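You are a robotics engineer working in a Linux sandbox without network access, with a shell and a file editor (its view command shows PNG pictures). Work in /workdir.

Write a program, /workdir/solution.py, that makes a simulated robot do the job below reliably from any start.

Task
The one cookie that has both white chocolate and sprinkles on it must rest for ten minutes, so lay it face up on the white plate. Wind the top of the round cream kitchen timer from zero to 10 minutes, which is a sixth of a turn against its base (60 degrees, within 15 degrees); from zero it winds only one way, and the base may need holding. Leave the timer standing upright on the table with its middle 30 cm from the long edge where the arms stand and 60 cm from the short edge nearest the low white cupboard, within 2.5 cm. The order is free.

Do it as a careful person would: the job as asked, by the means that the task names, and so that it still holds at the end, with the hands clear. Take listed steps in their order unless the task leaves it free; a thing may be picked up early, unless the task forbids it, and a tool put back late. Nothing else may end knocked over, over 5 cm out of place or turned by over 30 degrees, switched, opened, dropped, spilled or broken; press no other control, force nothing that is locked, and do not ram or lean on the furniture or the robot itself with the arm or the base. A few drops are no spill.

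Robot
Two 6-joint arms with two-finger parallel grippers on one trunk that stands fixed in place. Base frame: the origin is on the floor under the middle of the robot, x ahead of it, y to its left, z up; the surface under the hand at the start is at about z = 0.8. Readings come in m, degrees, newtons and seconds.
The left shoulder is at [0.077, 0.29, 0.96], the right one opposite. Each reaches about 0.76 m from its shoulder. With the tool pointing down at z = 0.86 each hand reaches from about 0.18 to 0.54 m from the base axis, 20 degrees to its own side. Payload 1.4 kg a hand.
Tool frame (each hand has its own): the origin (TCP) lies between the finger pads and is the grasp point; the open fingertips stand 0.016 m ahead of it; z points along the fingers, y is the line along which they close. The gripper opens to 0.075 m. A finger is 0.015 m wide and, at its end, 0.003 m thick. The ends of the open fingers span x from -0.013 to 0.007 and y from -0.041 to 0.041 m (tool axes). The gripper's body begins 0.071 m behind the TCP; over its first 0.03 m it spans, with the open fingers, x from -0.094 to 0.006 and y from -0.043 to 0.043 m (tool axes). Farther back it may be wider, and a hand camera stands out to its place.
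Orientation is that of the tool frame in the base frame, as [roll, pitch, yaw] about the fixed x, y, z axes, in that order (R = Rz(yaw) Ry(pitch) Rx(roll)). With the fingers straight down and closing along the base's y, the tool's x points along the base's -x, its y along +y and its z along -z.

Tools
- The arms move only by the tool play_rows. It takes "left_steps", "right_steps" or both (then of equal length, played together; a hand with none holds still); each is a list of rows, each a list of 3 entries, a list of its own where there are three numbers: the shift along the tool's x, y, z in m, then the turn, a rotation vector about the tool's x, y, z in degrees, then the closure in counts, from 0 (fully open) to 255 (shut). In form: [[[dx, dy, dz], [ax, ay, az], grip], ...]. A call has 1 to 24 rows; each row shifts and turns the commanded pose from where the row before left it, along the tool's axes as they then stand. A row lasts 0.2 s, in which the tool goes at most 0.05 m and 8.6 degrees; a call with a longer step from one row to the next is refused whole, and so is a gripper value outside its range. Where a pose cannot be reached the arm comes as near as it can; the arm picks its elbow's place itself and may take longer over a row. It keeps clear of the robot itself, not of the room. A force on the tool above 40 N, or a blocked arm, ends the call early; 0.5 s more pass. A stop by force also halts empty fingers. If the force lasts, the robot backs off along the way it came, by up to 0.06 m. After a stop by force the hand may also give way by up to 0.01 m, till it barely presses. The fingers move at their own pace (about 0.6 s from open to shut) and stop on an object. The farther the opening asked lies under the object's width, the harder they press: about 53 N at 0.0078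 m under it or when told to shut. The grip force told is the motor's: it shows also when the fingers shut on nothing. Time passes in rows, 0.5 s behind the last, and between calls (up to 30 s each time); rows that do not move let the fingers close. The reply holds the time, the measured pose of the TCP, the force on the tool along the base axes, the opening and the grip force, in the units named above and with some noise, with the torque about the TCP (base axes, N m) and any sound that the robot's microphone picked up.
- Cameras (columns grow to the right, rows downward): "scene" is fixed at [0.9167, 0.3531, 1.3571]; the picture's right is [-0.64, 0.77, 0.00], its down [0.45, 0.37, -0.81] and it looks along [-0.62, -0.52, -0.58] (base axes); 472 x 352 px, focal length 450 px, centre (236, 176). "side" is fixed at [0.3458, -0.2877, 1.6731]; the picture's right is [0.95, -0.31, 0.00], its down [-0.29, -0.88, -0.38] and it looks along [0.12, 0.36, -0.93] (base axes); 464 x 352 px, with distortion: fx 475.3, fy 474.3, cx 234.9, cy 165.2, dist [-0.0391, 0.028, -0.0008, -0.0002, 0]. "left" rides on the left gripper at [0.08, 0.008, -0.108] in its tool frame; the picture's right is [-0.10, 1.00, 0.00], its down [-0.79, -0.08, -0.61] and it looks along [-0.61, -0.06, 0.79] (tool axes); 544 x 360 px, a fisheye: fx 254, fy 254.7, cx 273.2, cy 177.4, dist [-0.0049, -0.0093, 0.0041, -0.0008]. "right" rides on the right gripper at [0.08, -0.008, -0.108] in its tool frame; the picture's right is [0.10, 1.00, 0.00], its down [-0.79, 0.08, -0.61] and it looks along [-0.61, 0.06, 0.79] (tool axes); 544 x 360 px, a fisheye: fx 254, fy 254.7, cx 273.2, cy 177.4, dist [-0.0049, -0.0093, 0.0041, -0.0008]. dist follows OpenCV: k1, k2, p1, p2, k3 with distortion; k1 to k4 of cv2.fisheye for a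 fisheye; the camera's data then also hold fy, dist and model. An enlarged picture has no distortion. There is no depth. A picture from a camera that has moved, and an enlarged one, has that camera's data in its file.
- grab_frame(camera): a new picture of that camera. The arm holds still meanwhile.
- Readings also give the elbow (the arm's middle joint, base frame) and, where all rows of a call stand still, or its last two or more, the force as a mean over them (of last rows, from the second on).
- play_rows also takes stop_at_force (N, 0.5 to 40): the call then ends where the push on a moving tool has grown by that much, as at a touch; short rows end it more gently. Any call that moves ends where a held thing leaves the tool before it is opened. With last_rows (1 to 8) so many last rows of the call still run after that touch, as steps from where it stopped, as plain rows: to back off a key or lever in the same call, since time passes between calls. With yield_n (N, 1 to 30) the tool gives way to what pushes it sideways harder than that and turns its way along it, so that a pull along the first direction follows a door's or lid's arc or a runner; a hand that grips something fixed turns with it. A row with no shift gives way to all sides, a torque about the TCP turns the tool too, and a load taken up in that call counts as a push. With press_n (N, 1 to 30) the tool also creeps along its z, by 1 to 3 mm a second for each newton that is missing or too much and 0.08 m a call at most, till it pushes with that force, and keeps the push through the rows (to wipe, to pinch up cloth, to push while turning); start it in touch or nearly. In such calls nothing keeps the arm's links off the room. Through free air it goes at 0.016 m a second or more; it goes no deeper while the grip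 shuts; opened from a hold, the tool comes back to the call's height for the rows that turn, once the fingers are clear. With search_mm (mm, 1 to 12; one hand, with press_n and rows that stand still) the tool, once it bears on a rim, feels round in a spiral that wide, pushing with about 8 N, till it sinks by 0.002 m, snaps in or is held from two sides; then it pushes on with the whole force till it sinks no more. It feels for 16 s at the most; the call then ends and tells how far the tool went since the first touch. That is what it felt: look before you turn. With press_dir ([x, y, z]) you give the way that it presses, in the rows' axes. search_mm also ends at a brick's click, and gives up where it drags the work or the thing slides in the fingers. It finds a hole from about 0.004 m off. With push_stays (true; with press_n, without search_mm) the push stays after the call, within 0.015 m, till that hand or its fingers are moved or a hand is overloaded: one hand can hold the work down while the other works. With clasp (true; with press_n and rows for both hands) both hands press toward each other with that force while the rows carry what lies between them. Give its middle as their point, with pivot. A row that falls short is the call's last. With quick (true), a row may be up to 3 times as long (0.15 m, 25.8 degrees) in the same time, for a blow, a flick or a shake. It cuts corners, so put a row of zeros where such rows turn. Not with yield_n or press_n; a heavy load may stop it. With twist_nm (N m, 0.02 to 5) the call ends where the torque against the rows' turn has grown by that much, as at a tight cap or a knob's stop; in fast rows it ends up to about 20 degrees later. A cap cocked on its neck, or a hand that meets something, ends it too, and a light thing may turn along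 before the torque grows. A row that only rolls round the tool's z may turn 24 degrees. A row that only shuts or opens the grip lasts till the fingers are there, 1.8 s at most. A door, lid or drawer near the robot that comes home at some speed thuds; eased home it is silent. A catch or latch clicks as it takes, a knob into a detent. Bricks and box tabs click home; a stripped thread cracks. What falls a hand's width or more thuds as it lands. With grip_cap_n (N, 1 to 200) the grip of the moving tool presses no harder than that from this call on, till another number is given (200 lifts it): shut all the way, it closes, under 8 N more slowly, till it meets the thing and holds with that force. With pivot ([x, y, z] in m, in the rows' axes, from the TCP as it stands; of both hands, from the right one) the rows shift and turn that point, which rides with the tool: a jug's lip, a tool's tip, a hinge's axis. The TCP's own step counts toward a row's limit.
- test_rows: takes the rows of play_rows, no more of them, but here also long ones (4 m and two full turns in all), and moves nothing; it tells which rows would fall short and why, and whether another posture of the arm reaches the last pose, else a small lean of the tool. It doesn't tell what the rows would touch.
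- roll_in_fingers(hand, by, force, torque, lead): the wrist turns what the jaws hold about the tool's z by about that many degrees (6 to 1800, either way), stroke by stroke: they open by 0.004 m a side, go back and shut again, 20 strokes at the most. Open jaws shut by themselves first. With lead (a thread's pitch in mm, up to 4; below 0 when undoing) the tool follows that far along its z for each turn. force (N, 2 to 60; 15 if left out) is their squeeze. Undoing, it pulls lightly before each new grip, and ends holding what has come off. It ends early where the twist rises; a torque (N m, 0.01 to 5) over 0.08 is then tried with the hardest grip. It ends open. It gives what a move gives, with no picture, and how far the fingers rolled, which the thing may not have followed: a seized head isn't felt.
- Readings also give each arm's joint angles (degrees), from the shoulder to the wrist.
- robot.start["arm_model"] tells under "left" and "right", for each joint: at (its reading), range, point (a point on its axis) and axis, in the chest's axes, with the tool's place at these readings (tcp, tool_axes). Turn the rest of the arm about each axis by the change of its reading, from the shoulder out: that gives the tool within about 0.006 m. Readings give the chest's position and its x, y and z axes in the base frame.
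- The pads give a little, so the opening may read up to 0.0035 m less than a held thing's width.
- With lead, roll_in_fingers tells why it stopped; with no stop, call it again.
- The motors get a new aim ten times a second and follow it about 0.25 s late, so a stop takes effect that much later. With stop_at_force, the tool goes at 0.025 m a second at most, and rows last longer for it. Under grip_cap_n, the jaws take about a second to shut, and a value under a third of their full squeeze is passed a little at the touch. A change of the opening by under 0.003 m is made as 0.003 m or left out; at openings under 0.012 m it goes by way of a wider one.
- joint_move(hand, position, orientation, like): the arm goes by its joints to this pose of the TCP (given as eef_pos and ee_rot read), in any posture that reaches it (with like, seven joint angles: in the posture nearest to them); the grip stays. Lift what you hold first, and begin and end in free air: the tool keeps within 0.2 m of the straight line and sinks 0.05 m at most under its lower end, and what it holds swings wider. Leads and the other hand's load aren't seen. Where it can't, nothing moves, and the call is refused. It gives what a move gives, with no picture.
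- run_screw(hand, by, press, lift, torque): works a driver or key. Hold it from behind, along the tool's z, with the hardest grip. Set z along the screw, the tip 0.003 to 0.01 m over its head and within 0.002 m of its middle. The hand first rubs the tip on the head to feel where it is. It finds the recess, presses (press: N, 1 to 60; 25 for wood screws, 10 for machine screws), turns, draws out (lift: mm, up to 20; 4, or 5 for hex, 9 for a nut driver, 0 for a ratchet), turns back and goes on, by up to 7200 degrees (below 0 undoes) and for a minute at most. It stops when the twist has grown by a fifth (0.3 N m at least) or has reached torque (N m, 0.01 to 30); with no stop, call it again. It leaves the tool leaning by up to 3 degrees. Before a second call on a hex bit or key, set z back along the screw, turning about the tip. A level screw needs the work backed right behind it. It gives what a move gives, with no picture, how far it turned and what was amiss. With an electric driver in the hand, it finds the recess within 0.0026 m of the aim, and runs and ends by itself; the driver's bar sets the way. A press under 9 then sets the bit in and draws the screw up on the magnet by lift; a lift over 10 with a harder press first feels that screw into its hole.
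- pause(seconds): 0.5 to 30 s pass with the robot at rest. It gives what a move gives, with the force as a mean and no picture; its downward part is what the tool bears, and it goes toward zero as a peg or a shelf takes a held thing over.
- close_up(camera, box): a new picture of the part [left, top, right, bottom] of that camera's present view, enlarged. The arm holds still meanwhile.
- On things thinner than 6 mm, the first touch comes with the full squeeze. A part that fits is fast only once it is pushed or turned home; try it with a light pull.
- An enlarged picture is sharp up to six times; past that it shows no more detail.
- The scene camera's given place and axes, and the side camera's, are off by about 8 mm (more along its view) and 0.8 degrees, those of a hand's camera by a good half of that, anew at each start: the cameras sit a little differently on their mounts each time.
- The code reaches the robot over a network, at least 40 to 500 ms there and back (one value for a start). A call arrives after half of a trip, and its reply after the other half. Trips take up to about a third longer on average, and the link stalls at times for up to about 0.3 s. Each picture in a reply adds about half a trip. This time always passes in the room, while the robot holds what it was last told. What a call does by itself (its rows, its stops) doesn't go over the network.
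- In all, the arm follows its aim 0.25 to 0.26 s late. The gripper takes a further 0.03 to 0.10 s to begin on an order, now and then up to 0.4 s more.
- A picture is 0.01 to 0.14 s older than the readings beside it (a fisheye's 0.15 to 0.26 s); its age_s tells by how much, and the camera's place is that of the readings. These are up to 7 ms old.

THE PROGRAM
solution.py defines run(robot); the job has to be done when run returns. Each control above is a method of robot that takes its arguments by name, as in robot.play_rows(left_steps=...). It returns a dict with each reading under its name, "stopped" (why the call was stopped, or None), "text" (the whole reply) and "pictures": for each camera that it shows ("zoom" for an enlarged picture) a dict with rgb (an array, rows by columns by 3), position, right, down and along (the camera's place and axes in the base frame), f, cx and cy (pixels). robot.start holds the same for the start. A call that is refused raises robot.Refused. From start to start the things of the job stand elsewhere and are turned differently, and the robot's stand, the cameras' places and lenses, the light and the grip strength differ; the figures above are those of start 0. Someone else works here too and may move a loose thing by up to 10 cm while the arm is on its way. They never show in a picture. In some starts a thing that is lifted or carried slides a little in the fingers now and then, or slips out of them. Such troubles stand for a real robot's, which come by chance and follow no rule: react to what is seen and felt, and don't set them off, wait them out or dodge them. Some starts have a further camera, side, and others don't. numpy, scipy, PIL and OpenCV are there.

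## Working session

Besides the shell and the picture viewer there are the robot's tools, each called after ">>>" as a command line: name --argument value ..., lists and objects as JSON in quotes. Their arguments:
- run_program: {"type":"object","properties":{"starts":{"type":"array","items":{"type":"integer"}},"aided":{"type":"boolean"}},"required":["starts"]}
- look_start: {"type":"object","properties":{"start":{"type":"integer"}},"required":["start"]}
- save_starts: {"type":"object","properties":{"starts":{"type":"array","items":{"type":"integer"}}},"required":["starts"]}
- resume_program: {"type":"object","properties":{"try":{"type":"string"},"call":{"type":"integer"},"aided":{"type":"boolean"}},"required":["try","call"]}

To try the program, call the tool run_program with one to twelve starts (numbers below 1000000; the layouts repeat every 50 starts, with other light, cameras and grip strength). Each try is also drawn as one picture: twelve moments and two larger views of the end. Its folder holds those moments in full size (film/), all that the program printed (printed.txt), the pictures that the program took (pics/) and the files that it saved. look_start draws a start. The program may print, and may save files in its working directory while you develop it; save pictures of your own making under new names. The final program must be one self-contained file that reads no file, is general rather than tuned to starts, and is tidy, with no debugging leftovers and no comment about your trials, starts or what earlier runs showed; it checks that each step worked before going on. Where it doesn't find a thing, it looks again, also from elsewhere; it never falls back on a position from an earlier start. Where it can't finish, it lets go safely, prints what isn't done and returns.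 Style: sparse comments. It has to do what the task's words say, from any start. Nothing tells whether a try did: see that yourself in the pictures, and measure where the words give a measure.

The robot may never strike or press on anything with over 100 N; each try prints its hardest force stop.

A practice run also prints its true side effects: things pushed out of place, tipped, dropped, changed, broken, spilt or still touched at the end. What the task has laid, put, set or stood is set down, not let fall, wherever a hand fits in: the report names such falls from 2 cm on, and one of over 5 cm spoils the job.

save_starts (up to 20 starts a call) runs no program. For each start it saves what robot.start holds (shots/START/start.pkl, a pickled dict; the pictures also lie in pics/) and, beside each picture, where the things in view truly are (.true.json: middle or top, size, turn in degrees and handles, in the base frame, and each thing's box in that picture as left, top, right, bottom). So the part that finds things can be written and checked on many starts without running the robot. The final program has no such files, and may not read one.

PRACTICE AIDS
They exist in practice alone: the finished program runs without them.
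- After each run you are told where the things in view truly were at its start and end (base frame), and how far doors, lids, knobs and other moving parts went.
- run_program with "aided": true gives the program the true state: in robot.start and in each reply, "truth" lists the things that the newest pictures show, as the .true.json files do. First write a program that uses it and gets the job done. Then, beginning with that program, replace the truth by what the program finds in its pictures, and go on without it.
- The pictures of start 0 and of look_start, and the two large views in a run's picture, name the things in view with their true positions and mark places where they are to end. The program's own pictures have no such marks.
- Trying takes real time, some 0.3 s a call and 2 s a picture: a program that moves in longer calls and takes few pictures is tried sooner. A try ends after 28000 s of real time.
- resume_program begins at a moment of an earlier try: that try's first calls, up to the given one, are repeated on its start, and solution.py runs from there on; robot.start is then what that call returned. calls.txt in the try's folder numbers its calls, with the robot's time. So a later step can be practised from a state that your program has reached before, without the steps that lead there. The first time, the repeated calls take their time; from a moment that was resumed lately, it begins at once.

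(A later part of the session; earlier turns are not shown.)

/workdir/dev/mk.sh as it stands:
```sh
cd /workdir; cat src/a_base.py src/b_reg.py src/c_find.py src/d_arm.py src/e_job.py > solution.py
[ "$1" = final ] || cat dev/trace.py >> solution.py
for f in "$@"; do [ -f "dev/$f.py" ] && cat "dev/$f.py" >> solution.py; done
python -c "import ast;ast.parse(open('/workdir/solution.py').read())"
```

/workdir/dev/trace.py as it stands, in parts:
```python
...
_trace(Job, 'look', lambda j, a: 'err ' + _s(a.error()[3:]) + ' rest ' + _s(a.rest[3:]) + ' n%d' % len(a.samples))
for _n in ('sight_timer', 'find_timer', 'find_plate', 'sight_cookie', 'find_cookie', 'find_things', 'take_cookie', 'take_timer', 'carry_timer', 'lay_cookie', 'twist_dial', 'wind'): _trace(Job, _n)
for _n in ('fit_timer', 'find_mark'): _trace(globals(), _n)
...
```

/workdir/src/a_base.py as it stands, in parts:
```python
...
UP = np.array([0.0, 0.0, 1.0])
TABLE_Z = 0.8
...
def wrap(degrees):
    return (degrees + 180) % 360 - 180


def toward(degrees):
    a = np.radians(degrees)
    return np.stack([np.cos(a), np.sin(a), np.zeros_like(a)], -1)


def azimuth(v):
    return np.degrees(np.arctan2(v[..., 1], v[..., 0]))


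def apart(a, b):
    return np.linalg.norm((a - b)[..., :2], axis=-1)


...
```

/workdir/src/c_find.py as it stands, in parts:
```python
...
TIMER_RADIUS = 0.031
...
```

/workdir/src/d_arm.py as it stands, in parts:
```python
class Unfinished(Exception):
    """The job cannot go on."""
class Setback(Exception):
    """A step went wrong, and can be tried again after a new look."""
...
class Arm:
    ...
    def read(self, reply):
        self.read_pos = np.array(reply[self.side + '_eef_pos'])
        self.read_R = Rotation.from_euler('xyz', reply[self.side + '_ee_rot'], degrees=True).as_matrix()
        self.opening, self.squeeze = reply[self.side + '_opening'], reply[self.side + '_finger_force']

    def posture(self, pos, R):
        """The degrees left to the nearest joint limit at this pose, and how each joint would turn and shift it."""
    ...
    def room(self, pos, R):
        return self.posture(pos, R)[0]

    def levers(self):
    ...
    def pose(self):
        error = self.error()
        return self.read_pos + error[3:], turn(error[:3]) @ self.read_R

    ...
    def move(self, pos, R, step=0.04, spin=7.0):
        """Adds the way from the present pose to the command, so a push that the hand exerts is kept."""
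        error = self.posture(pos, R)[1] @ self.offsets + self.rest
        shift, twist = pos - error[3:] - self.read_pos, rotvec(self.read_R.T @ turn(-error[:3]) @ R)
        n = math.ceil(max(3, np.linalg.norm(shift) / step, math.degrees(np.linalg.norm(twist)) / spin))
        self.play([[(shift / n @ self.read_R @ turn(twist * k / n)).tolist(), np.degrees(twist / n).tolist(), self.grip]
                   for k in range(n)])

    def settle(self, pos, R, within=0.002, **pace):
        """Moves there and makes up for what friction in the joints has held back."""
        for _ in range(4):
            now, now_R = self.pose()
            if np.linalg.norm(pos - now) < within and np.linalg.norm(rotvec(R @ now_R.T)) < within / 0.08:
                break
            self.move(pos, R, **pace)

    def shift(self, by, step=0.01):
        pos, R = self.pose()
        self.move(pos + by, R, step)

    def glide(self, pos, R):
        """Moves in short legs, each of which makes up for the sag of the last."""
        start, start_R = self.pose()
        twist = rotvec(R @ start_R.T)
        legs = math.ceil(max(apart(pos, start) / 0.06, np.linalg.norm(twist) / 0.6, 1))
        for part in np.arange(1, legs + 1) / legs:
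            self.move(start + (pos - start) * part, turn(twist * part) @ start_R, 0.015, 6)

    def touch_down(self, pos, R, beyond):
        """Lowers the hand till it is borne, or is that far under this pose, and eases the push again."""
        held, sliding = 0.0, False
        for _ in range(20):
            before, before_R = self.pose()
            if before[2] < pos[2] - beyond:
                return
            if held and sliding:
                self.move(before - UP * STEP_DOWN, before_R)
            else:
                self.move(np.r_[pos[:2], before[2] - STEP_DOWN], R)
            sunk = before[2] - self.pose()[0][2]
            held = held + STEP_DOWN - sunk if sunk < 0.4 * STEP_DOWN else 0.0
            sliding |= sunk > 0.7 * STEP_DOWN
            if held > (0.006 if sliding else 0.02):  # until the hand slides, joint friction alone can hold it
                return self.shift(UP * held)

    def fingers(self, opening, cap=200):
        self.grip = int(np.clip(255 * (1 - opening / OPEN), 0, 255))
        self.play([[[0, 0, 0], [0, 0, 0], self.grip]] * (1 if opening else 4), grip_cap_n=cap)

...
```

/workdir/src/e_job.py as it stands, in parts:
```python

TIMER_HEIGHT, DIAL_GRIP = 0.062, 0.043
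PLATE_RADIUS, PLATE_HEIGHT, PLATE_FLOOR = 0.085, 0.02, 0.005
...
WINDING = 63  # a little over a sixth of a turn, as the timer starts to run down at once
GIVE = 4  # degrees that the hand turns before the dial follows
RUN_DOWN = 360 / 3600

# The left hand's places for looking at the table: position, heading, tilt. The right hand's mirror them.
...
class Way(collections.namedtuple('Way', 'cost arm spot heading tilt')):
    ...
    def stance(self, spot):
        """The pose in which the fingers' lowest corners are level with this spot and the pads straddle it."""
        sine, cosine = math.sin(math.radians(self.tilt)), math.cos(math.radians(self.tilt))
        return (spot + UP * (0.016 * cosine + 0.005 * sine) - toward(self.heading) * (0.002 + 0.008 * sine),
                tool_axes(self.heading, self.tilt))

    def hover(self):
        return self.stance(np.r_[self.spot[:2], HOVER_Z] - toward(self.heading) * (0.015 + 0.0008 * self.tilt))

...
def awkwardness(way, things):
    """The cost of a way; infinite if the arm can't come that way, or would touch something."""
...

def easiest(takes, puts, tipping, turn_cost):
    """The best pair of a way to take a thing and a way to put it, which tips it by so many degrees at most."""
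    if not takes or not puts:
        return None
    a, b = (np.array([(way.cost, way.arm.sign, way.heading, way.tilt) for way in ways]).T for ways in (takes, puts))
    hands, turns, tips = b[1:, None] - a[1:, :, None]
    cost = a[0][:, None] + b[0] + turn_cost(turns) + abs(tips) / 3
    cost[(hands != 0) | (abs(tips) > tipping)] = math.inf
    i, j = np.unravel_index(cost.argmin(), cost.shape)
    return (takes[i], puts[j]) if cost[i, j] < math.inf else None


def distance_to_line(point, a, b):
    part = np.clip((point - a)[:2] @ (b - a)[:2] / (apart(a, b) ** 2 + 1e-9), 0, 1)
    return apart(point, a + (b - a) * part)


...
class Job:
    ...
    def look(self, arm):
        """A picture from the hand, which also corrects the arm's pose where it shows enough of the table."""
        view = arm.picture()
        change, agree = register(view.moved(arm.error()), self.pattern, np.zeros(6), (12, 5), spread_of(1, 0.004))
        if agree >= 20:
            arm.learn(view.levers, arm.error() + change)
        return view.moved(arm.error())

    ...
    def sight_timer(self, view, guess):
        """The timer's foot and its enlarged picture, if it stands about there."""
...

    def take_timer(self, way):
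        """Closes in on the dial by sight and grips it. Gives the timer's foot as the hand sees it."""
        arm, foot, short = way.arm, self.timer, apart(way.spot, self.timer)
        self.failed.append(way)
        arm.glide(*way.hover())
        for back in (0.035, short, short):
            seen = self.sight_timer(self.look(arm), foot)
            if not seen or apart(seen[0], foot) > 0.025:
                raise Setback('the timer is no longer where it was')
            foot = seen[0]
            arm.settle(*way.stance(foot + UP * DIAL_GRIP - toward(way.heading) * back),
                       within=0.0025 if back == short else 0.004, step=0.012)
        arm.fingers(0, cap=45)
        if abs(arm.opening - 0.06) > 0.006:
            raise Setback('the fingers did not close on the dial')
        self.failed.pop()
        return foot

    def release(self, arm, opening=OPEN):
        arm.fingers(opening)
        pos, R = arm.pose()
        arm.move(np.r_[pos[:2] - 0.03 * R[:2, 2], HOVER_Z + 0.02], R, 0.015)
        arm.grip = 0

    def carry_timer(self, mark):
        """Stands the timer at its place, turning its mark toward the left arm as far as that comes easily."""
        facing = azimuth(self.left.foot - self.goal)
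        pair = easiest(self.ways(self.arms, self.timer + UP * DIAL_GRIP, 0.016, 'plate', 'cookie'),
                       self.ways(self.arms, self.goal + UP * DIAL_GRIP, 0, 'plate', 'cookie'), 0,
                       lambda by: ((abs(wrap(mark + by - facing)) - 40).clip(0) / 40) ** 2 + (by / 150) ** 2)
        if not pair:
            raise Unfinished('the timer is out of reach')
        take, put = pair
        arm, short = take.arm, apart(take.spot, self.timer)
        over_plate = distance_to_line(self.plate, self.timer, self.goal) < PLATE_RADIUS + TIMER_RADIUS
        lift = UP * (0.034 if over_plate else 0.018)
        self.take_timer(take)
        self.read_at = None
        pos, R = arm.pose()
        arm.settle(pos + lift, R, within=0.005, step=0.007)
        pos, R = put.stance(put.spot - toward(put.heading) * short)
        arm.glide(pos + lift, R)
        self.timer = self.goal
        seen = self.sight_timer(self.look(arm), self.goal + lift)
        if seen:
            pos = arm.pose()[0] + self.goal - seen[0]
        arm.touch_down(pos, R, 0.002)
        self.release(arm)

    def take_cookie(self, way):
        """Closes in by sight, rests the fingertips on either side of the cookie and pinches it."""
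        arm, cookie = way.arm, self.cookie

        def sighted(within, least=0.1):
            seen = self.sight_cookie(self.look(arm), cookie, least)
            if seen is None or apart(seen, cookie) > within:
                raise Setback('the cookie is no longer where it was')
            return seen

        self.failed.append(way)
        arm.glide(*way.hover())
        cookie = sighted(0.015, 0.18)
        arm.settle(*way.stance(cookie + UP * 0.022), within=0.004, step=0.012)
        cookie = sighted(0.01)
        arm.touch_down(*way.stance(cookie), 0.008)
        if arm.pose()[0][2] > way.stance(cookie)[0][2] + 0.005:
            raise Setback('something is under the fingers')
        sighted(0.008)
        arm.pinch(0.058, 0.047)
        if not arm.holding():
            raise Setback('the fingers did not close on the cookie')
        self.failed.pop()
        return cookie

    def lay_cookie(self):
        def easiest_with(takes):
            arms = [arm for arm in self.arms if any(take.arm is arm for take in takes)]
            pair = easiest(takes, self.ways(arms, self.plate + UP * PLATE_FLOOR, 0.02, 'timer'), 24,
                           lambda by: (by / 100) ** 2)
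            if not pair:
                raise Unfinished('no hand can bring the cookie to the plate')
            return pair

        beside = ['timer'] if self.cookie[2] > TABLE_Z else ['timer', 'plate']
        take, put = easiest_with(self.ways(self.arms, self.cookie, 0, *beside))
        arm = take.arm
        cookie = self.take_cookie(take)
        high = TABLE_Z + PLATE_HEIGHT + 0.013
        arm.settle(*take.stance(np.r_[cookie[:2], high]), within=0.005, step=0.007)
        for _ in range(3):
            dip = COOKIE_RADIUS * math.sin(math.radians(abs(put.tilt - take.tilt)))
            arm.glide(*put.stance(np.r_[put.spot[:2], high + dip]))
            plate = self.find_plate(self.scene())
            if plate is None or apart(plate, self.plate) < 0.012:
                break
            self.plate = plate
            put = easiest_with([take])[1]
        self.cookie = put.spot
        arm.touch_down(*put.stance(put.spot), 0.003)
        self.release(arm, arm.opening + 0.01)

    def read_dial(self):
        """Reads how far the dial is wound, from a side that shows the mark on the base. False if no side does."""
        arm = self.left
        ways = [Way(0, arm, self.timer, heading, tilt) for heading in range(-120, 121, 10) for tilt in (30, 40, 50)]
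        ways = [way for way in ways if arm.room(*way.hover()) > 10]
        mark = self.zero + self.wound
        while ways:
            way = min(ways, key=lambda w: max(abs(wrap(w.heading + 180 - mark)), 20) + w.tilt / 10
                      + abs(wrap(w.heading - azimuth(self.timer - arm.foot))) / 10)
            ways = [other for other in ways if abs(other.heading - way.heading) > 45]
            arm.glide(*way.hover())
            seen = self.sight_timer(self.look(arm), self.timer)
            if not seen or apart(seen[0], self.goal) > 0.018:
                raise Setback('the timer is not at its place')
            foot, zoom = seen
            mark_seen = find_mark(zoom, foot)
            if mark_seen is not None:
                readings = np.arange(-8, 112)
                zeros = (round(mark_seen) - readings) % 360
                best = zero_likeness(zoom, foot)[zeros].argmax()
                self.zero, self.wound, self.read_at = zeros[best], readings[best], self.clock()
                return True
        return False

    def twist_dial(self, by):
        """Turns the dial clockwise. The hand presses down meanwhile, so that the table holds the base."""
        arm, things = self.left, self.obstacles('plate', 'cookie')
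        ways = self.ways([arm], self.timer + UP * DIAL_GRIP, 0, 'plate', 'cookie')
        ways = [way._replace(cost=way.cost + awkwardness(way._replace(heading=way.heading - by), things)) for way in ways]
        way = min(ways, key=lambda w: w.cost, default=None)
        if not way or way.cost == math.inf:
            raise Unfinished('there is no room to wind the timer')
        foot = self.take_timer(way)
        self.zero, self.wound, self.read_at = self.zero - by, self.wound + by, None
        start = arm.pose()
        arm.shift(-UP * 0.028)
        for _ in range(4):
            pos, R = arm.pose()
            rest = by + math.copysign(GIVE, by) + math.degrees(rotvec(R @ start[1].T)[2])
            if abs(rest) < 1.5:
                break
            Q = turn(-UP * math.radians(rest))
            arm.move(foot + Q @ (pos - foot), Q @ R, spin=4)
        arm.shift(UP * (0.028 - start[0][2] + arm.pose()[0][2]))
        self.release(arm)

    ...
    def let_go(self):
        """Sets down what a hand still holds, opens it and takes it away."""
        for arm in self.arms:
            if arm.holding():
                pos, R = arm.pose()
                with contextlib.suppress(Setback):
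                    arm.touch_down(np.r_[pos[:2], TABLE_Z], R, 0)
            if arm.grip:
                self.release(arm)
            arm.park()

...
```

```bash
cd /workdir && python - <<'EOF'
p='src/d_arm.py'; s=open(p).read()
def rep(a,b):
    global s
    assert s.count(a)==1,(a,s.count(a)); s=s.replace(a,b)
rep("""        return self.posture(pos, R)[0]
""","""        return self.posture(pos - self.rest[3:], R)[0]
""")
rep('''    def touch_down(self, pos, R, beyond):
        """Lowers the hand till it is borne, or is that far under this pose, and eases the push again."""
        held, sliding = 0.0, False
        for _ in range(20):
            before, before_R = self.pose()
            if before[2] < pos[2] - beyond:
                return
''','''    def touch_down(self, pos, R):
        """Lowers the hand to about this pose, till it is borne, and eases the push again."""
        held, sliding = 0.0, False
        for _ in range(24):
            before, before_R = self.pose()
            if before[2] < pos[2] - 0.012:
                return
''')
rep("""            if held > (0.006 if sliding else 0.02):  # until the hand slides, joint friction alone can hold it
                return self.shift(UP * held)
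""","""            expected = sliding and before[2] < pos[2] + 0.004
            if held > (0.006 if expected else 0.018):  # joint friction alone can hold the hand for a while
                return self.shift(UP * held)
""")
open(p,'w').write(s)
p='src/e_job.py'; s=open(p).read()
rep("GIVE = 4  # degrees that the hand turns before the dial follows\n","GIVE = 4  # degrees that the hand turns before the dial follows\nPRESS = 0.045  # an aim this much too low makes the soft arm press with about 20 N\n")
a=s.index("    def take_timer(self, way):"); b=s.index("    def release(self")
s=s[:a]+'''    def dial_ways(self, arms, foot, slack):
        return self.ways(arms, foot + UP * DIAL_GRIP, slack, 'plate', 'cookie')

    def meet_timer(self, arm):
        """Sights the timer from the hand, and reckons the hand's place from it until the next look."""
        seen = self.sight_timer(self.look(arm), self.timer)
        if not seen or apart(seen[0], self.timer) > 0.025:
            raise Setback('the timer is no longer where it was')
        arm.rest[3:] += self.timer - seen[0]
        return seen

    def take_timer(self, way):
        """Closes in on the dial by sight and grips it. Gives the way, which may change at the edge of reach."""
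        arm = way.arm
        self.failed.append(way)
        arm.glide(*way.hover())
        for back in (0.035, 0, 0):
            self.meet_timer(arm)
            if arm.room(*way.stance(way.spot)) < 8:
                way = cheapest(filter(way.resembles, self.dial_ways([arm], self.timer, DIAL_SLACK)))
                if not way:
                    raise Setback('the timer cannot be reached from this side')
            arm.settle(*way.stance(way.spot + (UP / 3 - toward(way.heading)) * back),
                       within=0.004 if back else 0.0025, step=0.012)
        arm.fingers(0, cap=45)
        if abs(arm.opening - 0.059) > 0.007:
            raise Setback('the fingers did not close on the dial')
        self.failed.pop()
        return way

'''+s[b:]
a=s.index("        facing = azimuth(self.left.foot - self.goal)"); b=s.index("    def take_cookie(self")
s=s[:a]+'''        def turn_cost(by):
            off = abs(wrap(mark + by - azimuth(self.left.foot - self.goal)))
            return ((off - 40).clip(0) / 40) ** 2 + (by / 150) ** 2

        puts = self.dial_ways(self.arms, self.goal, 0)
        pair = easiest(self.dial_ways(self.arms, self.timer, DIAL_SLACK), puts, 0, turn_cost)
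        if not pair:
            raise Unfinished('the timer is out of reach')
        take = self.take_timer(pair[0])
        take, put = easiest([take], puts, 4, turn_cost) or pair
        arm, short = take.arm, apart(take.spot, self.timer)
        over_plate = distance_to_line(self.plate, self.timer, self.goal) < PLATE_RADIUS + TIMER_RADIUS
        lift = UP * (0.034 if over_plate or take.tilt > 55 else 0.018)
        self.read_at = None
        pos, R = arm.pose()
        arm.settle(pos + lift, R, within=0.005, step=0.007)
        pos, R = put.stance(put.spot - toward(put.heading) * short)
        arm.glide(pos + lift, R)
        self.timer = self.goal
        seen = self.sight_timer(self.look(arm), self.goal + lift)
        if seen:
            pos = arm.pose()[0] + self.goal - seen[0]
        arm.touch_down(pos, R)
        self.release(arm)

'''+s[b:]
rep("TIMER_HEIGHT, DIAL_GRIP = 0.062, 0.043","TIMER_HEIGHT, DIAL_GRIP, DIAL_SLACK = 0.062, 0.043, 0.016")
rep("arm.touch_down(*way.stance(cookie), 0.008)","arm.touch_down(*way.stance(cookie))")
rep("arm.touch_down(*put.stance(put.spot), 0.003)","arm.touch_down(*put.stance(put.spot))")
rep("arm.touch_down(np.r_[pos[:2], TABLE_Z], R, 0)","arm.touch_down(np.r_[pos[:2], TABLE_Z], R)")
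rep("""            seen = self.sight_timer(self.look(arm), self.timer)
            if not seen or apart(seen[0], self.goal) > 0.018:
                raise Setback('the timer is not at its place')
            foot, zoom = seen
""","""            foot, zoom = self.meet_timer(arm)
""")
rep("""        ways = self.ways([arm], self.timer + UP * DIAL_GRIP, 0, 'plate', 'cookie')
        ways = [way._replace(cost=way.cost + awkwardness(way._replace(heading=way.heading - by), things)) for way in ways]
        way = min(ways, key=lambda w: w.cost, default=None)
        if not way or way.cost == math.inf:
            raise Unfinished('there is no room to wind the timer')
        foot = self.take_timer(way)
""","""        way = cheapest(way._replace(cost=way.cost + awkwardness(way._replace(heading=way.heading - by), things))
                       for way in self.dial_ways([arm], self.timer, 0))
        if not way:
            raise Unfinished('there is no room to wind the timer')
        self.take_timer(way)
""")
rep("arm.shift(-UP * 0.028)","arm.shift(-UP * PRESS)")
rep("arm.move(foot + Q @ (pos - foot), Q @ R, spin=4)","arm.move(self.timer + Q @ (pos - self.timer), Q @ R, spin=4)")
rep("arm.shift(UP * (0.028 - start[0][2] + arm.pose()[0][2]))","arm.shift(UP * (PRESS - start[0][2] + arm.pose()[0][2]))")
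rep("""def easiest(takes""","""def cheapest(ways):
    return min((way for way in ways if way.cost < math.inf), key=lambda way: way.cost, default=None)


def easiest(takes""")
open(p,'w').write(s)
EOF
sed -i "s/'sight_timer', 'find_timer'/'meet_timer', 'sight_timer', 'find_timer'/" dev/trace.py; sh dev/mk.sh
```

```text
(no output)
```

>>> run_program --starts '[14,18,21,22,23,24,25,26]'

```text
start 14: the program ran to its end; ended at 827 s after 516 calls; force stops 1, the hardest at 40 N; side effects: none; picture: runs/044_start14/film.png
truly, at the start (base frame, m): sprinkled dipped cookie middle [0.421, 0.056, 0.804], turned 59.0 degrees; side plate middle [0.605, 0.003, 0.81], turned 86.0 degrees; dial middle [0.726, 0.143, 0.848], turned to 0.0 degrees (shut 0.0, open 355.0); kitchen timer middle [0.726, 0.143, 0.817], turned 8.0 degrees; pine work table top [0.82, 0.4, 0.8], turned -90.0 degrees; bent silver twist tie middle [0.477, -0.237, 0.801]; gold twist tie middle [0.63, -0.186, 0.801]; pink twist tie middle [0.63, -0.207, 0.801]; small glass bowl of sprinkles middle [0.663, 0.427, 0.815], turned -90.0 degrees; small steel spoon middle [0.706, 0.274, 0.805], turned -102.0 degrees
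truly, at the end (base frame, m): sprinkled dipped cookie middle [0.421, 0.056, 0.804], turned 59.0 degrees; side plate middle [0.605, 0.003, 0.81], turned 86.0 degrees; dial middle [0.599, 0.218, 0.848], turned to 0.0 degrees (shut 0.0, open 355.0); kitchen timer middle [0.599, 0.218, 0.817], turned -52.0 degrees; pine work table top [0.82, 0.4, 0.8], turned -90.0 degrees; bent silver twist tie middle [0.477, -0.237, 0.801]
truly, parts that move: dial turns from 0 (shut) to 355 (open) degrees: 0 at the start, 0 to 40 on the way, 0 at the end; ink pad lid turns from 0 (shut) to 178 (open) degrees: 178 at the start, 178 to 178 on the way, 178 at the end
Looking again: the left arm was stopped: stopped in row 3 (left hand): the arm was blocked; the commanded pose is now the measured one.
Looking again: the left arm was stopped: stopped in row 15 (left hand): the arm was blocked; the commanded pose is now the measured one.
Looking again: the left arm was stopped: stopped in row 3 (left hand): the force on the tool passed its limit at 40 N (the readings are from after the stop); the commanded pose is now the measured one.
Looking again: the left arm was stopped: stopped in row 11 (left hand): the arm was blocked; the commanded pose is now the measured one.
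Looking again: the left arm was stopped: stopped in row 11 (left hand): the arm was blocked; the commanded pose is now the measured one.
Stopped: too many setbacks. Not done: lay the cookie on the plate, wind the timer.

start 18: the program ran to its end; ended at 277 s after 172 calls; force stops 0; side effects: none; picture: runs/044_start18/film.png
truly, at the start (base frame, m): sprinkled dipped cookie middle [0.37, -0.018, 0.804], turned -164.0 degrees; side plate middle [0.597, -0.162, 0.81], turned 51.0 degrees; dial middle [0.663, 0.017, 0.848], turned to 0.0 degrees (shut 0.0, open 355.0); kitchen timer middle [0.663, 0.017, 0.817], turned -140.0 degrees; pine work table top [0.77, 0.3, 0.8], turned -90.0 degrees; bent silver twist tie middle [0.427, -0.337, 0.801]; small glass bowl of sprinkles middle [0.613, 0.327, 0.815], turned -90.0 degrees; small steel spoon middle [0.656, 0.174, 0.805], turned -102.0 degrees; near right dipped cookie middle [0.665, 0.26, 0.804], turned -90.0 degrees; sheet of baking paper middle [0.67, 0.294, 0.8], its own corners [[0.527, 0.373, 0.8], [0.528, 0.214, 0.8], [0.813, 0.215, 0.8], [0.812, 0.374, 0.8]], 100% lying open; gold twist tie middle [0.58, -0.286, 0.801]; pink twist tie middle [0.58, -0.307, 0.801]
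truly, at the end (base frame, m): sprinkled dipped cookie middle [0.599, -0.161, 0.81], turned -172.0 degrees; side plate middle [0.597, -0.162, 0.81], turned 51.0 degrees; dial middle [0.54, 0.114, 0.848], turned to 58.4 degrees (shut 0.0, open 355.0); kitchen timer middle [0.54, 0.114, 0.817], turned -141.0 degrees; pine work table top [0.77, 0.3, 0.8], turned -90.0 degrees; bent silver twist tie middle [0.427, -0.337, 0.801]; cream gift card middle [0.58, -0.375, 0.8], turned -4.0 degrees; pink twist tie middle [0.58, -0.307, 0.801]; gold twist tie middle [0.58, -0.286, 0.801]; stirring spoon middle [0.525, 0.63, 0.807], turned -82.0 degrees; small glass bowl of sprinkles middle [0.613, 0.327, 0.815], turned -90.0 degrees; pen middle [0.6, -0.45, 0.805], turned -2.0 degrees
truly, parts that move: dial turns from 0 (shut) to 355 (open) degrees: 0 at the start, 0 to 60.2 on the way, 58.4 at the end; peg jaw turns from 0 (shut) to 14 (open) degrees: -0 at the start, -0 to -0 on the way, -0 at the end
Looking again: the timer is no longer where it was.
Done.

start 21: the program ran to its end; ended at 258 s after 165 calls; force stops 0; side effects: none; picture: runs/044_start21/film.png
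truly, at the start (base frame, m): sprinkled dipped cookie middle [0.399, -0.014, 0.804], turned 118.0 degrees; side plate middle [0.588, -0.136, 0.81], turned -70.0 degrees; dial middle [0.525, 0.035, 0.848], turned to 0.0 degrees (shut 0.0, open 355.0); kitchen timer middle [0.525, 0.035, 0.817], turned 79.0 degrees; pine work table top [0.77, 0.3, 0.8], turned -90.0 degrees; bent silver twist tie middle [0.427, -0.337, 0.801]; gold twist tie middle [0.58, -0.286, 0.801]; pink twist tie middle [0.58, -0.307, 0.801]; small glass bowl of sprinkles middle [0.613, 0.327, 0.815], turned -90.0 degrees; small steel spoon middle [0.656, 0.174, 0.805], turned -102.0 degrees; cream gift card middle [0.58, -0.375, 0.8], turned -4.0 degrees; near right dipped cookie middle [0.665, 0.26, 0.804], turned -90.0 degrees; sheet of baking paper middle [0.67, 0.294, 0.8], its own corners [[0.527, 0.373, 0.8], [0.528, 0.214, 0.8], [0.813, 0.215, 0.8], [0.812, 0.374, 0.8]], 100% lying open
truly, at the end (base frame, m): sprinkled dipped cookie middle [0.584, -0.124, 0.81], turned 101.0 degrees; side plate middle [0.588, -0.136, 0.81], turned -70.0 degrees; dial middle [0.536, 0.124, 0.848], turned to 68.2 degrees (shut 0.0, open 355.0); kitchen timer middle [0.536, 0.124, 0.817], turned -170.0 degrees; pine work table top [0.77, 0.3, 0.8], turned -90.0 degrees; bent silver twist tie middle [0.427, -0.337, 0.801]; cream gift card middle [0.58, -0.375, 0.8], turned -4.0 degrees; pink twist tie middle [0.58, -0.307, 0.801]; gold twist tie middle [0.58, -0.286, 0.801]; pen middle [0.6, -0.45, 0.805], turned -2.0 degrees; stirring spoon middle [0.525, 0.63, 0.807], turned -82.0 degrees; small glass bowl of sprinkles middle [0.613, 0.327, 0.815], turned -90.0 degrees
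truly, parts that move: dial turns from 0 (shut) to 355 (open) degrees: 0 at the start, 0 to 69.9 on the way, 68.2 at the end
Done.

start 22: the program ran to its end; ended at 552 s after 298 calls; force stops 0; side effects: none; picture: runs/044_start22/film.png
truly, at the start (base frame, m): sprinkled dipped cookie middle [0.476, -0.036, 0.804], turned 54.0 degrees; side plate middle [0.68, -0.14, 0.81], turned -90.0 degrees; dial middle [0.639, 0.018, 0.848], turned to 0.0 degrees (shut 0.0, open 355.0); kitchen timer middle [0.639, 0.018, 0.817], turned -151.0 degrees; pine work table top [0.82, 0.35, 0.8], turned -90.0 degrees; bent silver twist tie middle [0.477, -0.287, 0.801]; pen middle [0.65, -0.4, 0.805], turned -2.0 degrees; cream gift card middle [0.63, -0.325, 0.8], turned -4.0 degrees
truly, at the end (base frame, m): sprinkled dipped cookie middle [0.685, -0.132, 0.81], turned 48.0 degrees; side plate middle [0.68, -0.14, 0.81], turned -90.0 degrees; dial middle [0.585, 0.164, 0.848], turned to 64.4 degrees (shut 0.0, open 355.0); kitchen timer middle [0.585, 0.164, 0.817], turned -162.0 degrees; pine work table top [0.82, 0.35, 0.8], turned -90.0 degrees; bent silver twist tie middle [0.477, -0.287, 0.801]; cream gift card middle [0.63, -0.325, 0.8], turned -4.0 degrees
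truly, parts that move: dial turns from 0 (shut) to 355 (open) degrees: 0 at the start, 0 to 66.4 on the way, 64.4 at the end; peg jaw turns from 0 (shut) to 14 (open) degrees: -0 at the start, -0 to -0 on the way, -0 at the end
Done.

start 23: the program ran to its end; ended at 361 s after 232 calls; force stops 0; side effects: none; picture: runs/044_start23/film.png
truly, at the start (base frame, m): sprinkled dipped cookie middle [0.495, -0.137, 0.804], turned 52.0 degrees; side plate middle [0.653, -0.106, 0.81], turned -96.0 degrees; dial middle [0.493, 0.106, 0.848], turned to 0.0 degrees (shut 0.0, open 355.0); kitchen timer middle [0.493, 0.106, 0.817], turned -76.0 degrees; pine work table top [0.77, 0.35, 0.8], turned -90.0 degrees; bent silver twist tie middle [0.427, -0.287, 0.801]; pen middle [0.6, -0.4, 0.805], turned -2.0 degrees; cream gift card middle [0.58, -0.325, 0.8], turned -4.0 degrees; pink twist tie middle [0.58, -0.257, 0.801]; gold twist tie middle [0.58, -0.236, 0.801]
truly, at the end (base frame, m): sprinkled dipped cookie middle [0.667, -0.102, 0.81], turned 51.0 degrees; side plate middle [0.653, -0.106, 0.81], turned -96.0 degrees; dial middle [0.533, 0.17, 0.848], turned to 60.2 degrees (shut 0.0, open 355.0); kitchen timer middle [0.533, 0.17, 0.817], turned -75.0 degrees; pine work table top [0.77, 0.35, 0.8], turned -90.0 degrees; bent silver twist tie middle [0.427, -0.287, 0.801]; cream gift card middle [0.58, -0.325, 0.8], turned -4.0 degrees; pen middle [0.6, -0.4, 0.805], turned -2.0 degrees; pink twist tie middle [0.58, -0.257, 0.801]; gold twist tie middle [0.58, -0.236, 0.801]; small glass bowl of sprinkles middle [0.613, 0.377, 0.815], turned -90.0 degrees
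truly, parts that move: dial turns from 0 (shut) to 355 (open) degrees: 0 at the start, 0 to 70.1 on the way, 60.2 at the end; peg jaw turns from 0 (shut) to 14 (open) degrees: -0 at the start, -0 to -0 on the way, -0 at the end
Done.

start 24: the program ran to its end; ended at 291 s after 164 calls; force stops 0; side effects: none; picture: runs/044_start24/film.png
truly, at the start (base frame, m): sprinkled dipped cookie middle [0.402, 0.049, 0.804], turned -154.0 degrees; side plate middle [0.573, -0.037, 0.81], turned -77.0 degrees; dial middle [0.552, 0.128, 0.848], turned to 0.0 degrees (shut 0.0, open 355.0); kitchen timer middle [0.552, 0.128, 0.817], turned 54.0 degrees; bent silver twist tie middle [0.377, -0.237, 0.801]; small steel spoon middle [0.606, 0.274, 0.805], turned -102.0 degrees; gold twist tie middle [0.53, -0.186, 0.801]; small glass bowl of sprinkles middle [0.563, 0.427, 0.815], turned -90.0 degrees; pink twist tie middle [0.53, -0.207, 0.801]; near right dipped cookie middle [0.615, 0.36, 0.804], turned -90.0 degrees; sheet of baking paper middle [0.62, 0.394, 0.8], its own corners [[0.477, 0.473, 0.8], [0.478, 0.314, 0.8], [0.763, 0.315, 0.8], [0.762, 0.474, 0.8]], 100% lying open; cream gift card middle [0.53, -0.275, 0.8], turned -4.0 degrees; far right dipped cookie middle [0.68, 0.351, 0.804], turned -90.0 degrees; pen middle [0.55, -0.35, 0.805], turned -2.0 degrees
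truly, at the end (base frame, m): sprinkled dipped cookie middle [0.571, -0.04, 0.81], turned -162.0 degrees; side plate middle [0.573, -0.037, 0.81], turned -77.0 degrees; dial middle [0.477, 0.223, 0.848], turned to 67.8 degrees (shut 0.0, open 355.0); kitchen timer middle [0.477, 0.223, 0.817], turned -35.0 degrees; pine work table top [0.72, 0.4, 0.8], turned -90.0 degrees; bent silver twist tie middle [0.377, -0.237, 0.801]; pen middle [0.55, -0.35, 0.805], turned -2.0 degrees; cream gift card middle [0.53, -0.275, 0.8], turned -4.0 degrees; small glass bowl of sprinkles middle [0.563, 0.427, 0.815], turned -90.0 degrees; pink twist tie middle [0.53, -0.207, 0.801]; gold twist tie middle [0.53, -0.186, 0.801]; near right dipped cookie middle [0.615, 0.36, 0.804], turned -90.0 degrees
truly, parts that move: dial turns from 0 (shut) to 355 (open) degrees: 0 at the start, 0 to 70.1 on the way, 67.8 at the end
Done.

start 25: the program ran to its end; ended at 463 s after 292 calls; force stops 0; side effects: none; picture: runs/044_start25/film.png
truly, at the start (base frame, m): sprinkled dipped cookie middle [0.418, -0.081, 0.804], turned 142.0 degrees; side plate middle [0.661, -0.129, 0.81], turned 83.0 degrees; dial middle [0.574, 0.025, 0.848], turned to 0.0 degrees (shut 0.0, open 355.0); kitchen timer middle [0.574, 0.025, 0.817], turned 58.0 degrees; pine work table top [0.82, 0.35, 0.8], turned -90.0 degrees; bent silver twist tie middle [0.477, -0.287, 0.801]; gold twist tie middle [0.63, -0.236, 0.801]; pink twist tie middle [0.63, -0.257, 0.801]; cream gift card middle [0.63, -0.325, 0.8], turned -4.0 degrees
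truly, at the end (base frame, m): sprinkled dipped cookie middle [0.664, -0.121, 0.81], turned 135.0 degrees; side plate middle [0.661, -0.129, 0.81], turned 83.0 degrees; dial middle [0.579, 0.167, 0.848], turned to 60.2 degrees (shut 0.0, open 355.0); kitchen timer middle [0.579, 0.167, 0.817], turned -67.0 degrees; pine work table top [0.82, 0.35, 0.8], turned -90.0 degrees; bent silver twist tie middle [0.477, -0.287, 0.801]; cream gift card middle [0.63, -0.325, 0.8], turned -4.0 degrees
truly, parts that move: dial turns from 0 (shut) to 355 (open) degrees: 0 at the start, 0 to 69.7 on the way, 60.2 at the end
Looking again: the timer is no longer where it was.
Looking again: the left arm was stopped: stopped in row 5 (left hand): the held thing left the tool; the commanded pose is now the measured one.
Done.

start 26: the program ran to its end; ended at 459 s after 282 calls; force stops 0; side effects: none; picture: runs/044_start26/film.png
truly, at the start (base frame, m): sprinkled dipped cookie middle [0.48, -0.165, 0.804], turned -20.0 degrees; side plate middle [0.689, -0.172, 0.81], turned 19.0 degrees; dial middle [0.583, -0.006, 0.848], turned to 0.0 degrees (shut 0.0, open 355.0); kitchen timer middle [0.583, -0.006, 0.817], turned -166.0 degrees; pine work table top [0.82, 0.3, 0.8], turned -90.0 degrees; bent silver twist tie middle [0.477, -0.337, 0.801]; cream gift card middle [0.63, -0.375, 0.8], turned -4.0 degrees; pen middle [0.65, -0.45, 0.805], turned -2.0 degrees
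truly, at the end (base frame, m): sprinkled dipped cookie middle [0.692, -0.168, 0.81], turned -26.0 degrees; side plate middle [0.689, -0.172, 0.81], turned 19.0 degrees; dial middle [0.581, 0.116, 0.848], turned to 56.7 degrees (shut 0.0, open 355.0); kitchen timer middle [0.581, 0.116, 0.817], turned -155.0 degrees; pine work table top [0.82, 0.3, 0.8], turned -90.0 degrees; bent silver twist tie middle [0.477, -0.337, 0.801]; cream gift card middle [0.63, -0.375, 0.8], turned -4.0 degrees; pink twist tie middle [0.63, -0.307, 0.801]; gold twist tie middle [0.63, -0.286, 0.801]
truly, parts that move: dial turns from 0 (shut) to 355 (open) degrees: 0 at the start, 0 to 67.8 on the way, 56.7 at the end; peg jaw turns from 0 (shut) to 14 (open) degrees: -0 at the start, -0 to -0 on the way, -0 at the end
Looking again: the timer is no longer where it was.
Done.
```

```bash
cd /workdir; grep -n "carry_timer\|find_timer\|survey\|lay_cookie\|take_timer\|wind(" runs/044_start14/trace.txt | cut -c1-130 | head -40; sed -n 41,85p runs/044_start14/trace.txt | grep -v fit_timer| cut -c1-200
```

```text
5:  3   4.2 survey() goal [586.9, 217.4, 800.0] offs [[-0.7, -3.7, 4.2, -5.3, 0.6, -0.6], [-0.6, 1.9, -2.6, 2.8, -0.0, -1.5]]
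20: 19  22.0   find_timer(V6) -> [731.4, 138.4, 800.0]
27: 21  22.0 carry_timer(278) !! Setback('the left arm was stopped: stopped in row 3 (left hand): the arm was blocked; the command
28: 21  22.0   take_timer(W(left c0.8 [731.4, 138.4, 843.0] h-4 t54)) !! Setback('the left arm was stopped: stopped in row 3 (left
70: 48 100.5   find_timer(V14) -> [731.6, 138.2, 800.0]
77: 50 100.5 carry_timer(278)
78: 50 100.5   take_timer(W(left c1.7 [731.6, 138.2, 843.0] h-34 t62)) -> W(left c1.7 [731.6, 138.2, 843.0] h-34 t62)
141: 95 174.8   find_timer(V24) -> [612.4, 210.4, 800.0]
150: 98 174.8 carry_timer(243)
151: 98 174.8   take_timer(W(left c0.1 [612.4, 210.4, 843.0] h1 t26)) -> W(left c0.1 [612.4, 210.4, 843.0] h1 t26)
206:135 238.8   find_timer(V35) -> [602.3, 214.5, 800.0]
213:137 238.8 carry_timer(214)
214:137 238.8   take_timer(W(left c0.0 [602.3, 214.5, 843.0] h-9 t26)) -> W(left c0.0 [602.3, 214.5, 843.0] h-9 t26)
277:182 311.3   find_timer(V45) -> [606.3, 210.9, 800.0]
284:184 311.3 carry_timer(224) !! Setback('the left arm was stopped: stopped in row 3 (left hand): the force on the tool passed it
285:184 311.3   take_timer(W(left c0.0 [606.3, 210.9, 843.0] h-9 t26)) -> W(left c0.0 [606.3, 210.9, 843.0] h-9 t26)
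347:229 383.6   find_timer(V53) -> [645.3, 205.5, 800.0]
356:232 383.6 carry_timer(224)
357:232 383.6   take_timer(W(left c0.1 [645.3, 205.5, 843.0] h-9 t34)) -> W(left c0.1 [645.3, 205.5, 843.0] h-9 t34)
421:278 458.3   find_timer(V63) -> [609.1, 217.6, 800.0]
430:281 458.3 carry_timer(219)
431:281 458.3   take_timer(W(left c0.0 [609.1, 217.6, 843.0] h-9 t26)) -> W(left c0.0 [609.1, 217.6, 843.0] h-9 t26)
494:325 531.2   find_timer(V74) -> [631.2, 210.8, 800.0]
503:328 531.2 carry_timer(209)
504:328 531.2   take_timer(W(left c0.1 [631.2, 210.8, 843.0] h-9 t30)) -> W(left c0.1 [631.2, 210.8, 843.0] h-9 t30)
565:371 603.8   find_timer(V85) -> [609.3, 211.0, 800.0]
574:374 603.8 carry_timer(219)
575:374 603.8   take_timer(W(left c0.0 [609.3, 211.0, 843.0] h-9 t26)) -> W(left c0.0 [609.3, 211.0, 843.0] h-9 t26)
632:413 669.4   find_timer(V96) -> [614.6, 216.7, 800.0]
641:416 669.4 carry_timer(213)
642:416 669.4   take_timer(W(left c0.0 [614.6, 216.7, 843.0] h-9 t26)) -> W(left c0.0 [614.6, 216.7, 843.0] h-9 t26)
715:470 754.1   find_timer(V107) -> [626.8, 209.6, 800.0]
724:473 754.1 carry_timer(217)
725:473 754.1   take_timer(W(left c0.1 [626.8, 209.6, 843.0] h-9 t30)) -> W(left c0.1 [626.8, 209.6, 843.0] h-9 t30)
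 31  71.6       sight_timer(V8, [731.4, 138.4, 800.0]) -> ([741.3, 136.1, 812.1] V9)
 32  71.6     settle(left, [688.9, 148.6, 867.4], R(h-13.5 t58.0 r0.0))
 32  71.6       move(left, [688.9, 148.6, 867.4], R(h-13.5 t58.0 r0.0)) @ ([693.1, 145.0, 870.3] R(h-13.4 t58.3 r0.1)) o74.9/0.0 f[-0.5, -1.2, 0.0]
 33  77.4       move(left, [688.9, 148.6, 867.4], R(h-13.5 t58.0 r0.0)) @ ([695.7, 145.7, 872.7] R(h-13.4 t59.2 r0.1)) o74.9/0.1 f[-0.1, -0.7, 2.2]
 34  78.7       move(left, [688.9, 148.6, 867.4], R(h-13.5 t58.0 r0.0)) @ ([691.5, 148.1, 863.6] R(h-13.4 t58.0 r0.2)) o74.9/0.0 f[-9.3, 2.2, 0.9]
 35  80.2       move(left, [688.9, 148.6, 867.4], R(h-13.5 t58.0 r0.0)) @ ([691.2, 148.5, 863.7] R(h-13.4 t57.9 r0.2)) o74.9/0.0 f[1.6, -1.2, -2.2]
 36  81.5     meet_timer(left) -> ([731.9, 139.5, 799.9] V11)
 36  81.5       look(left) -> V10 err [-7.4, -4.2, 17.0] rest [-9.3, 4.5, -6.3] n4
 37  81.5       sight_timer(V10, [731.4, 138.4, 800.0]) -> ([731.9, 139.5, 799.9] V11)
 38  81.5     settle(left, [722.9, 140.4, 855.7], R(h-13.5 t58.0 r0.0))
 38  81.5       move(left, [722.9, 140.4, 855.7], R(h-13.5 t58.0 r0.0)) @ ([723.8, 140.1, 847.4] R(h-13.8 t56.1 r0.1)) o74.9/0.0 f[0.8, -0.4, 0.6]
 39  86.3       move(left, [722.9, 140.4, 855.7], R(h-13.5 t58.0 r0.0)) @ ([728.7, 139.1, 850.1] R(h-13.6 t58.1 r-0.1)) o74.9/0.1 f[-5.1, 0.6, -0.3]
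 40  87.6       move(left, [722.9, 140.4, 855.7], R(h-13.5 t58.0 r0.0)) @ ([727.8, 138.4, 851.8] R(h-13.6 t58.2 r-0.1)) o74.9/0.1 f[-1.8, 0.5, -1.3]
 41  88.9       move(left, [722.9, 140.4, 855.7], R(h-13.5 t58.0 r0.0)) @ ([727.7, 139.4, 854.4] R(h-13.7 t58.1 r-0.2)) o74.9/0.2 f[3.9, -1.2, -1.8]
 42  90.2     meet_timer(left) -> ([731.4, 139.7, 800.1] V13)
 42  90.2       look(left) -> V12 err [-14.0, -3.2, 16.5] rest [-19.3, 5.8, -6.2] n5
 43  90.2       sight_timer(V12, [731.4, 138.4, 800.0]) -> ([731.4, 139.7, 800.1] V13)
 44  90.2     settle(left, [722.9, 140.4, 855.7], R(h-13.5 t58.0 r0.0)) !! Setback('the left arm was stopped: stopped in row 3 (left hand): the arm was blocked; the commanded pose is now the measured 
 44  90.2       move(left, [722.9, 140.4, 855.7], R(h-13.5 t58.0 r0.0)) @ ([731.5, 139.3, 870.0] R(h-13.6 t58.5 r-0.1)) o74.9/0.1 f[1.0, -0.1, -0.2]
 45  94.4       move(left, [722.9, 140.4, 855.7], R(h-13.5 t58.0 r0.0)) !! Setback('the left arm was stopped: stopped in row 3 (left hand): the arm was blocked; the commanded pose is now the measured 
 46  96.2 park(left) !! Setback('the left arm was stopped: stopped in row 15 (left hand): the arm was blocked; the commanded pose is now the measured one')
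 46  96.2   move(left, [210.0, 380.0, 970.0], R(h0.0 t0.0 r0.0)) !! Setback('the left arm was stopped: stopped in row 15 (left hand): the arm was blocked; the commanded pose is now the measured one')
 47 100.5 park(left)
 47 100.5 park(right)
 47 100.5 find_things()
 48 100.5   find_plate(V14) -> [609.6, 2.5, 800.0]
 48 100.5   find_timer(V14) -> [731.6, 138.2, 800.0]
 48 100.5     sight_timer(V14, [731.4, 138.4, 800.0]) -> ([731.6, 138.2, 800.8] V15)
 49 100.5   find_cookie(V14) -> [425.7, 56.0, 800.0]
 49 100.5     sight_cookie(V14, [425.7, 56.0, 800.0], 0.220) -> [425.7, 56.0, 800.0]
 50 100.5   park(left)
 50 100.5   park(right)
 50 100.5 carry_timer(278)
 50 100.5   take_timer(W(left c1.7 [731.6, 138.2, 843.0] h-34 t62)) -> W(left c1.7 [731.6, 138.2, 843.0] h-34 t62)
 50 100.5     glide(left, [670.2, 178.9, 896.9], R(h-33.5 t62.0 r-0.0))
 50 100.5       move(left, [257.1, 354.1, 958.3], R(h-3.1 t4.0 r-2.2), 0.015, 6) @ ([258.1, 357.2, 964.3] R(h-3.2 t4.2 r-1.6)) o74.9/0.0 f[-1.8, 1.0, -0.5]
 51 107.9       move(left, [308.8, 332.2, 950.7], R(h-6.8 t11.2 r-3.7), 0.015, 6) @ ([310.4, 333.2, 952.2] R(h-6.6 t11.2 r-3.6)) o74.9/0.1 f[1.1, 0.0, 0.0]
 52 109.4       move(left, [360.4, 310.3, 943.0], R(h-10.7 t18.6 r-4.7), 0.015, 6) @ ([361.4, 310.1, 944.3] R(h-10.9 t18.7 r-4.6)) o74.9/0.0 f[-6.6, -0.6, -3.8]
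 53 110.9       move(left, [412.0, 288.4, 935.3], R(h-14.6 t25.9 r-5.1), 0.015, 6) @ ([413.0, 288.3, 938.3] R(h-14.0 t25.8 r-5.0)) o74.9/0.0 f[-6.0, 0.3, -3.1]
 54 112.4       move(left, [463.7, 266.5, 927.6], R(h-18.6 t33.2 r-5.1), 0.015, 6) @ ([465.2, 265.8, 929.0] R(h-18.4 t33.3 r-5.2)) o74.9/0.0 f[-6.0, 0.6, -1.3]
 55 113.9       move(left, [515.3, 244.6, 920.0], R(h-22.6 t40.5 r-4.6), 0.015, 6) @ ([518.0, 243.7, 921.8] R(h-22.2 t40.4 r-4.8)) o74.9/0.1 f[-7.1, 1.4, -1.1]
```

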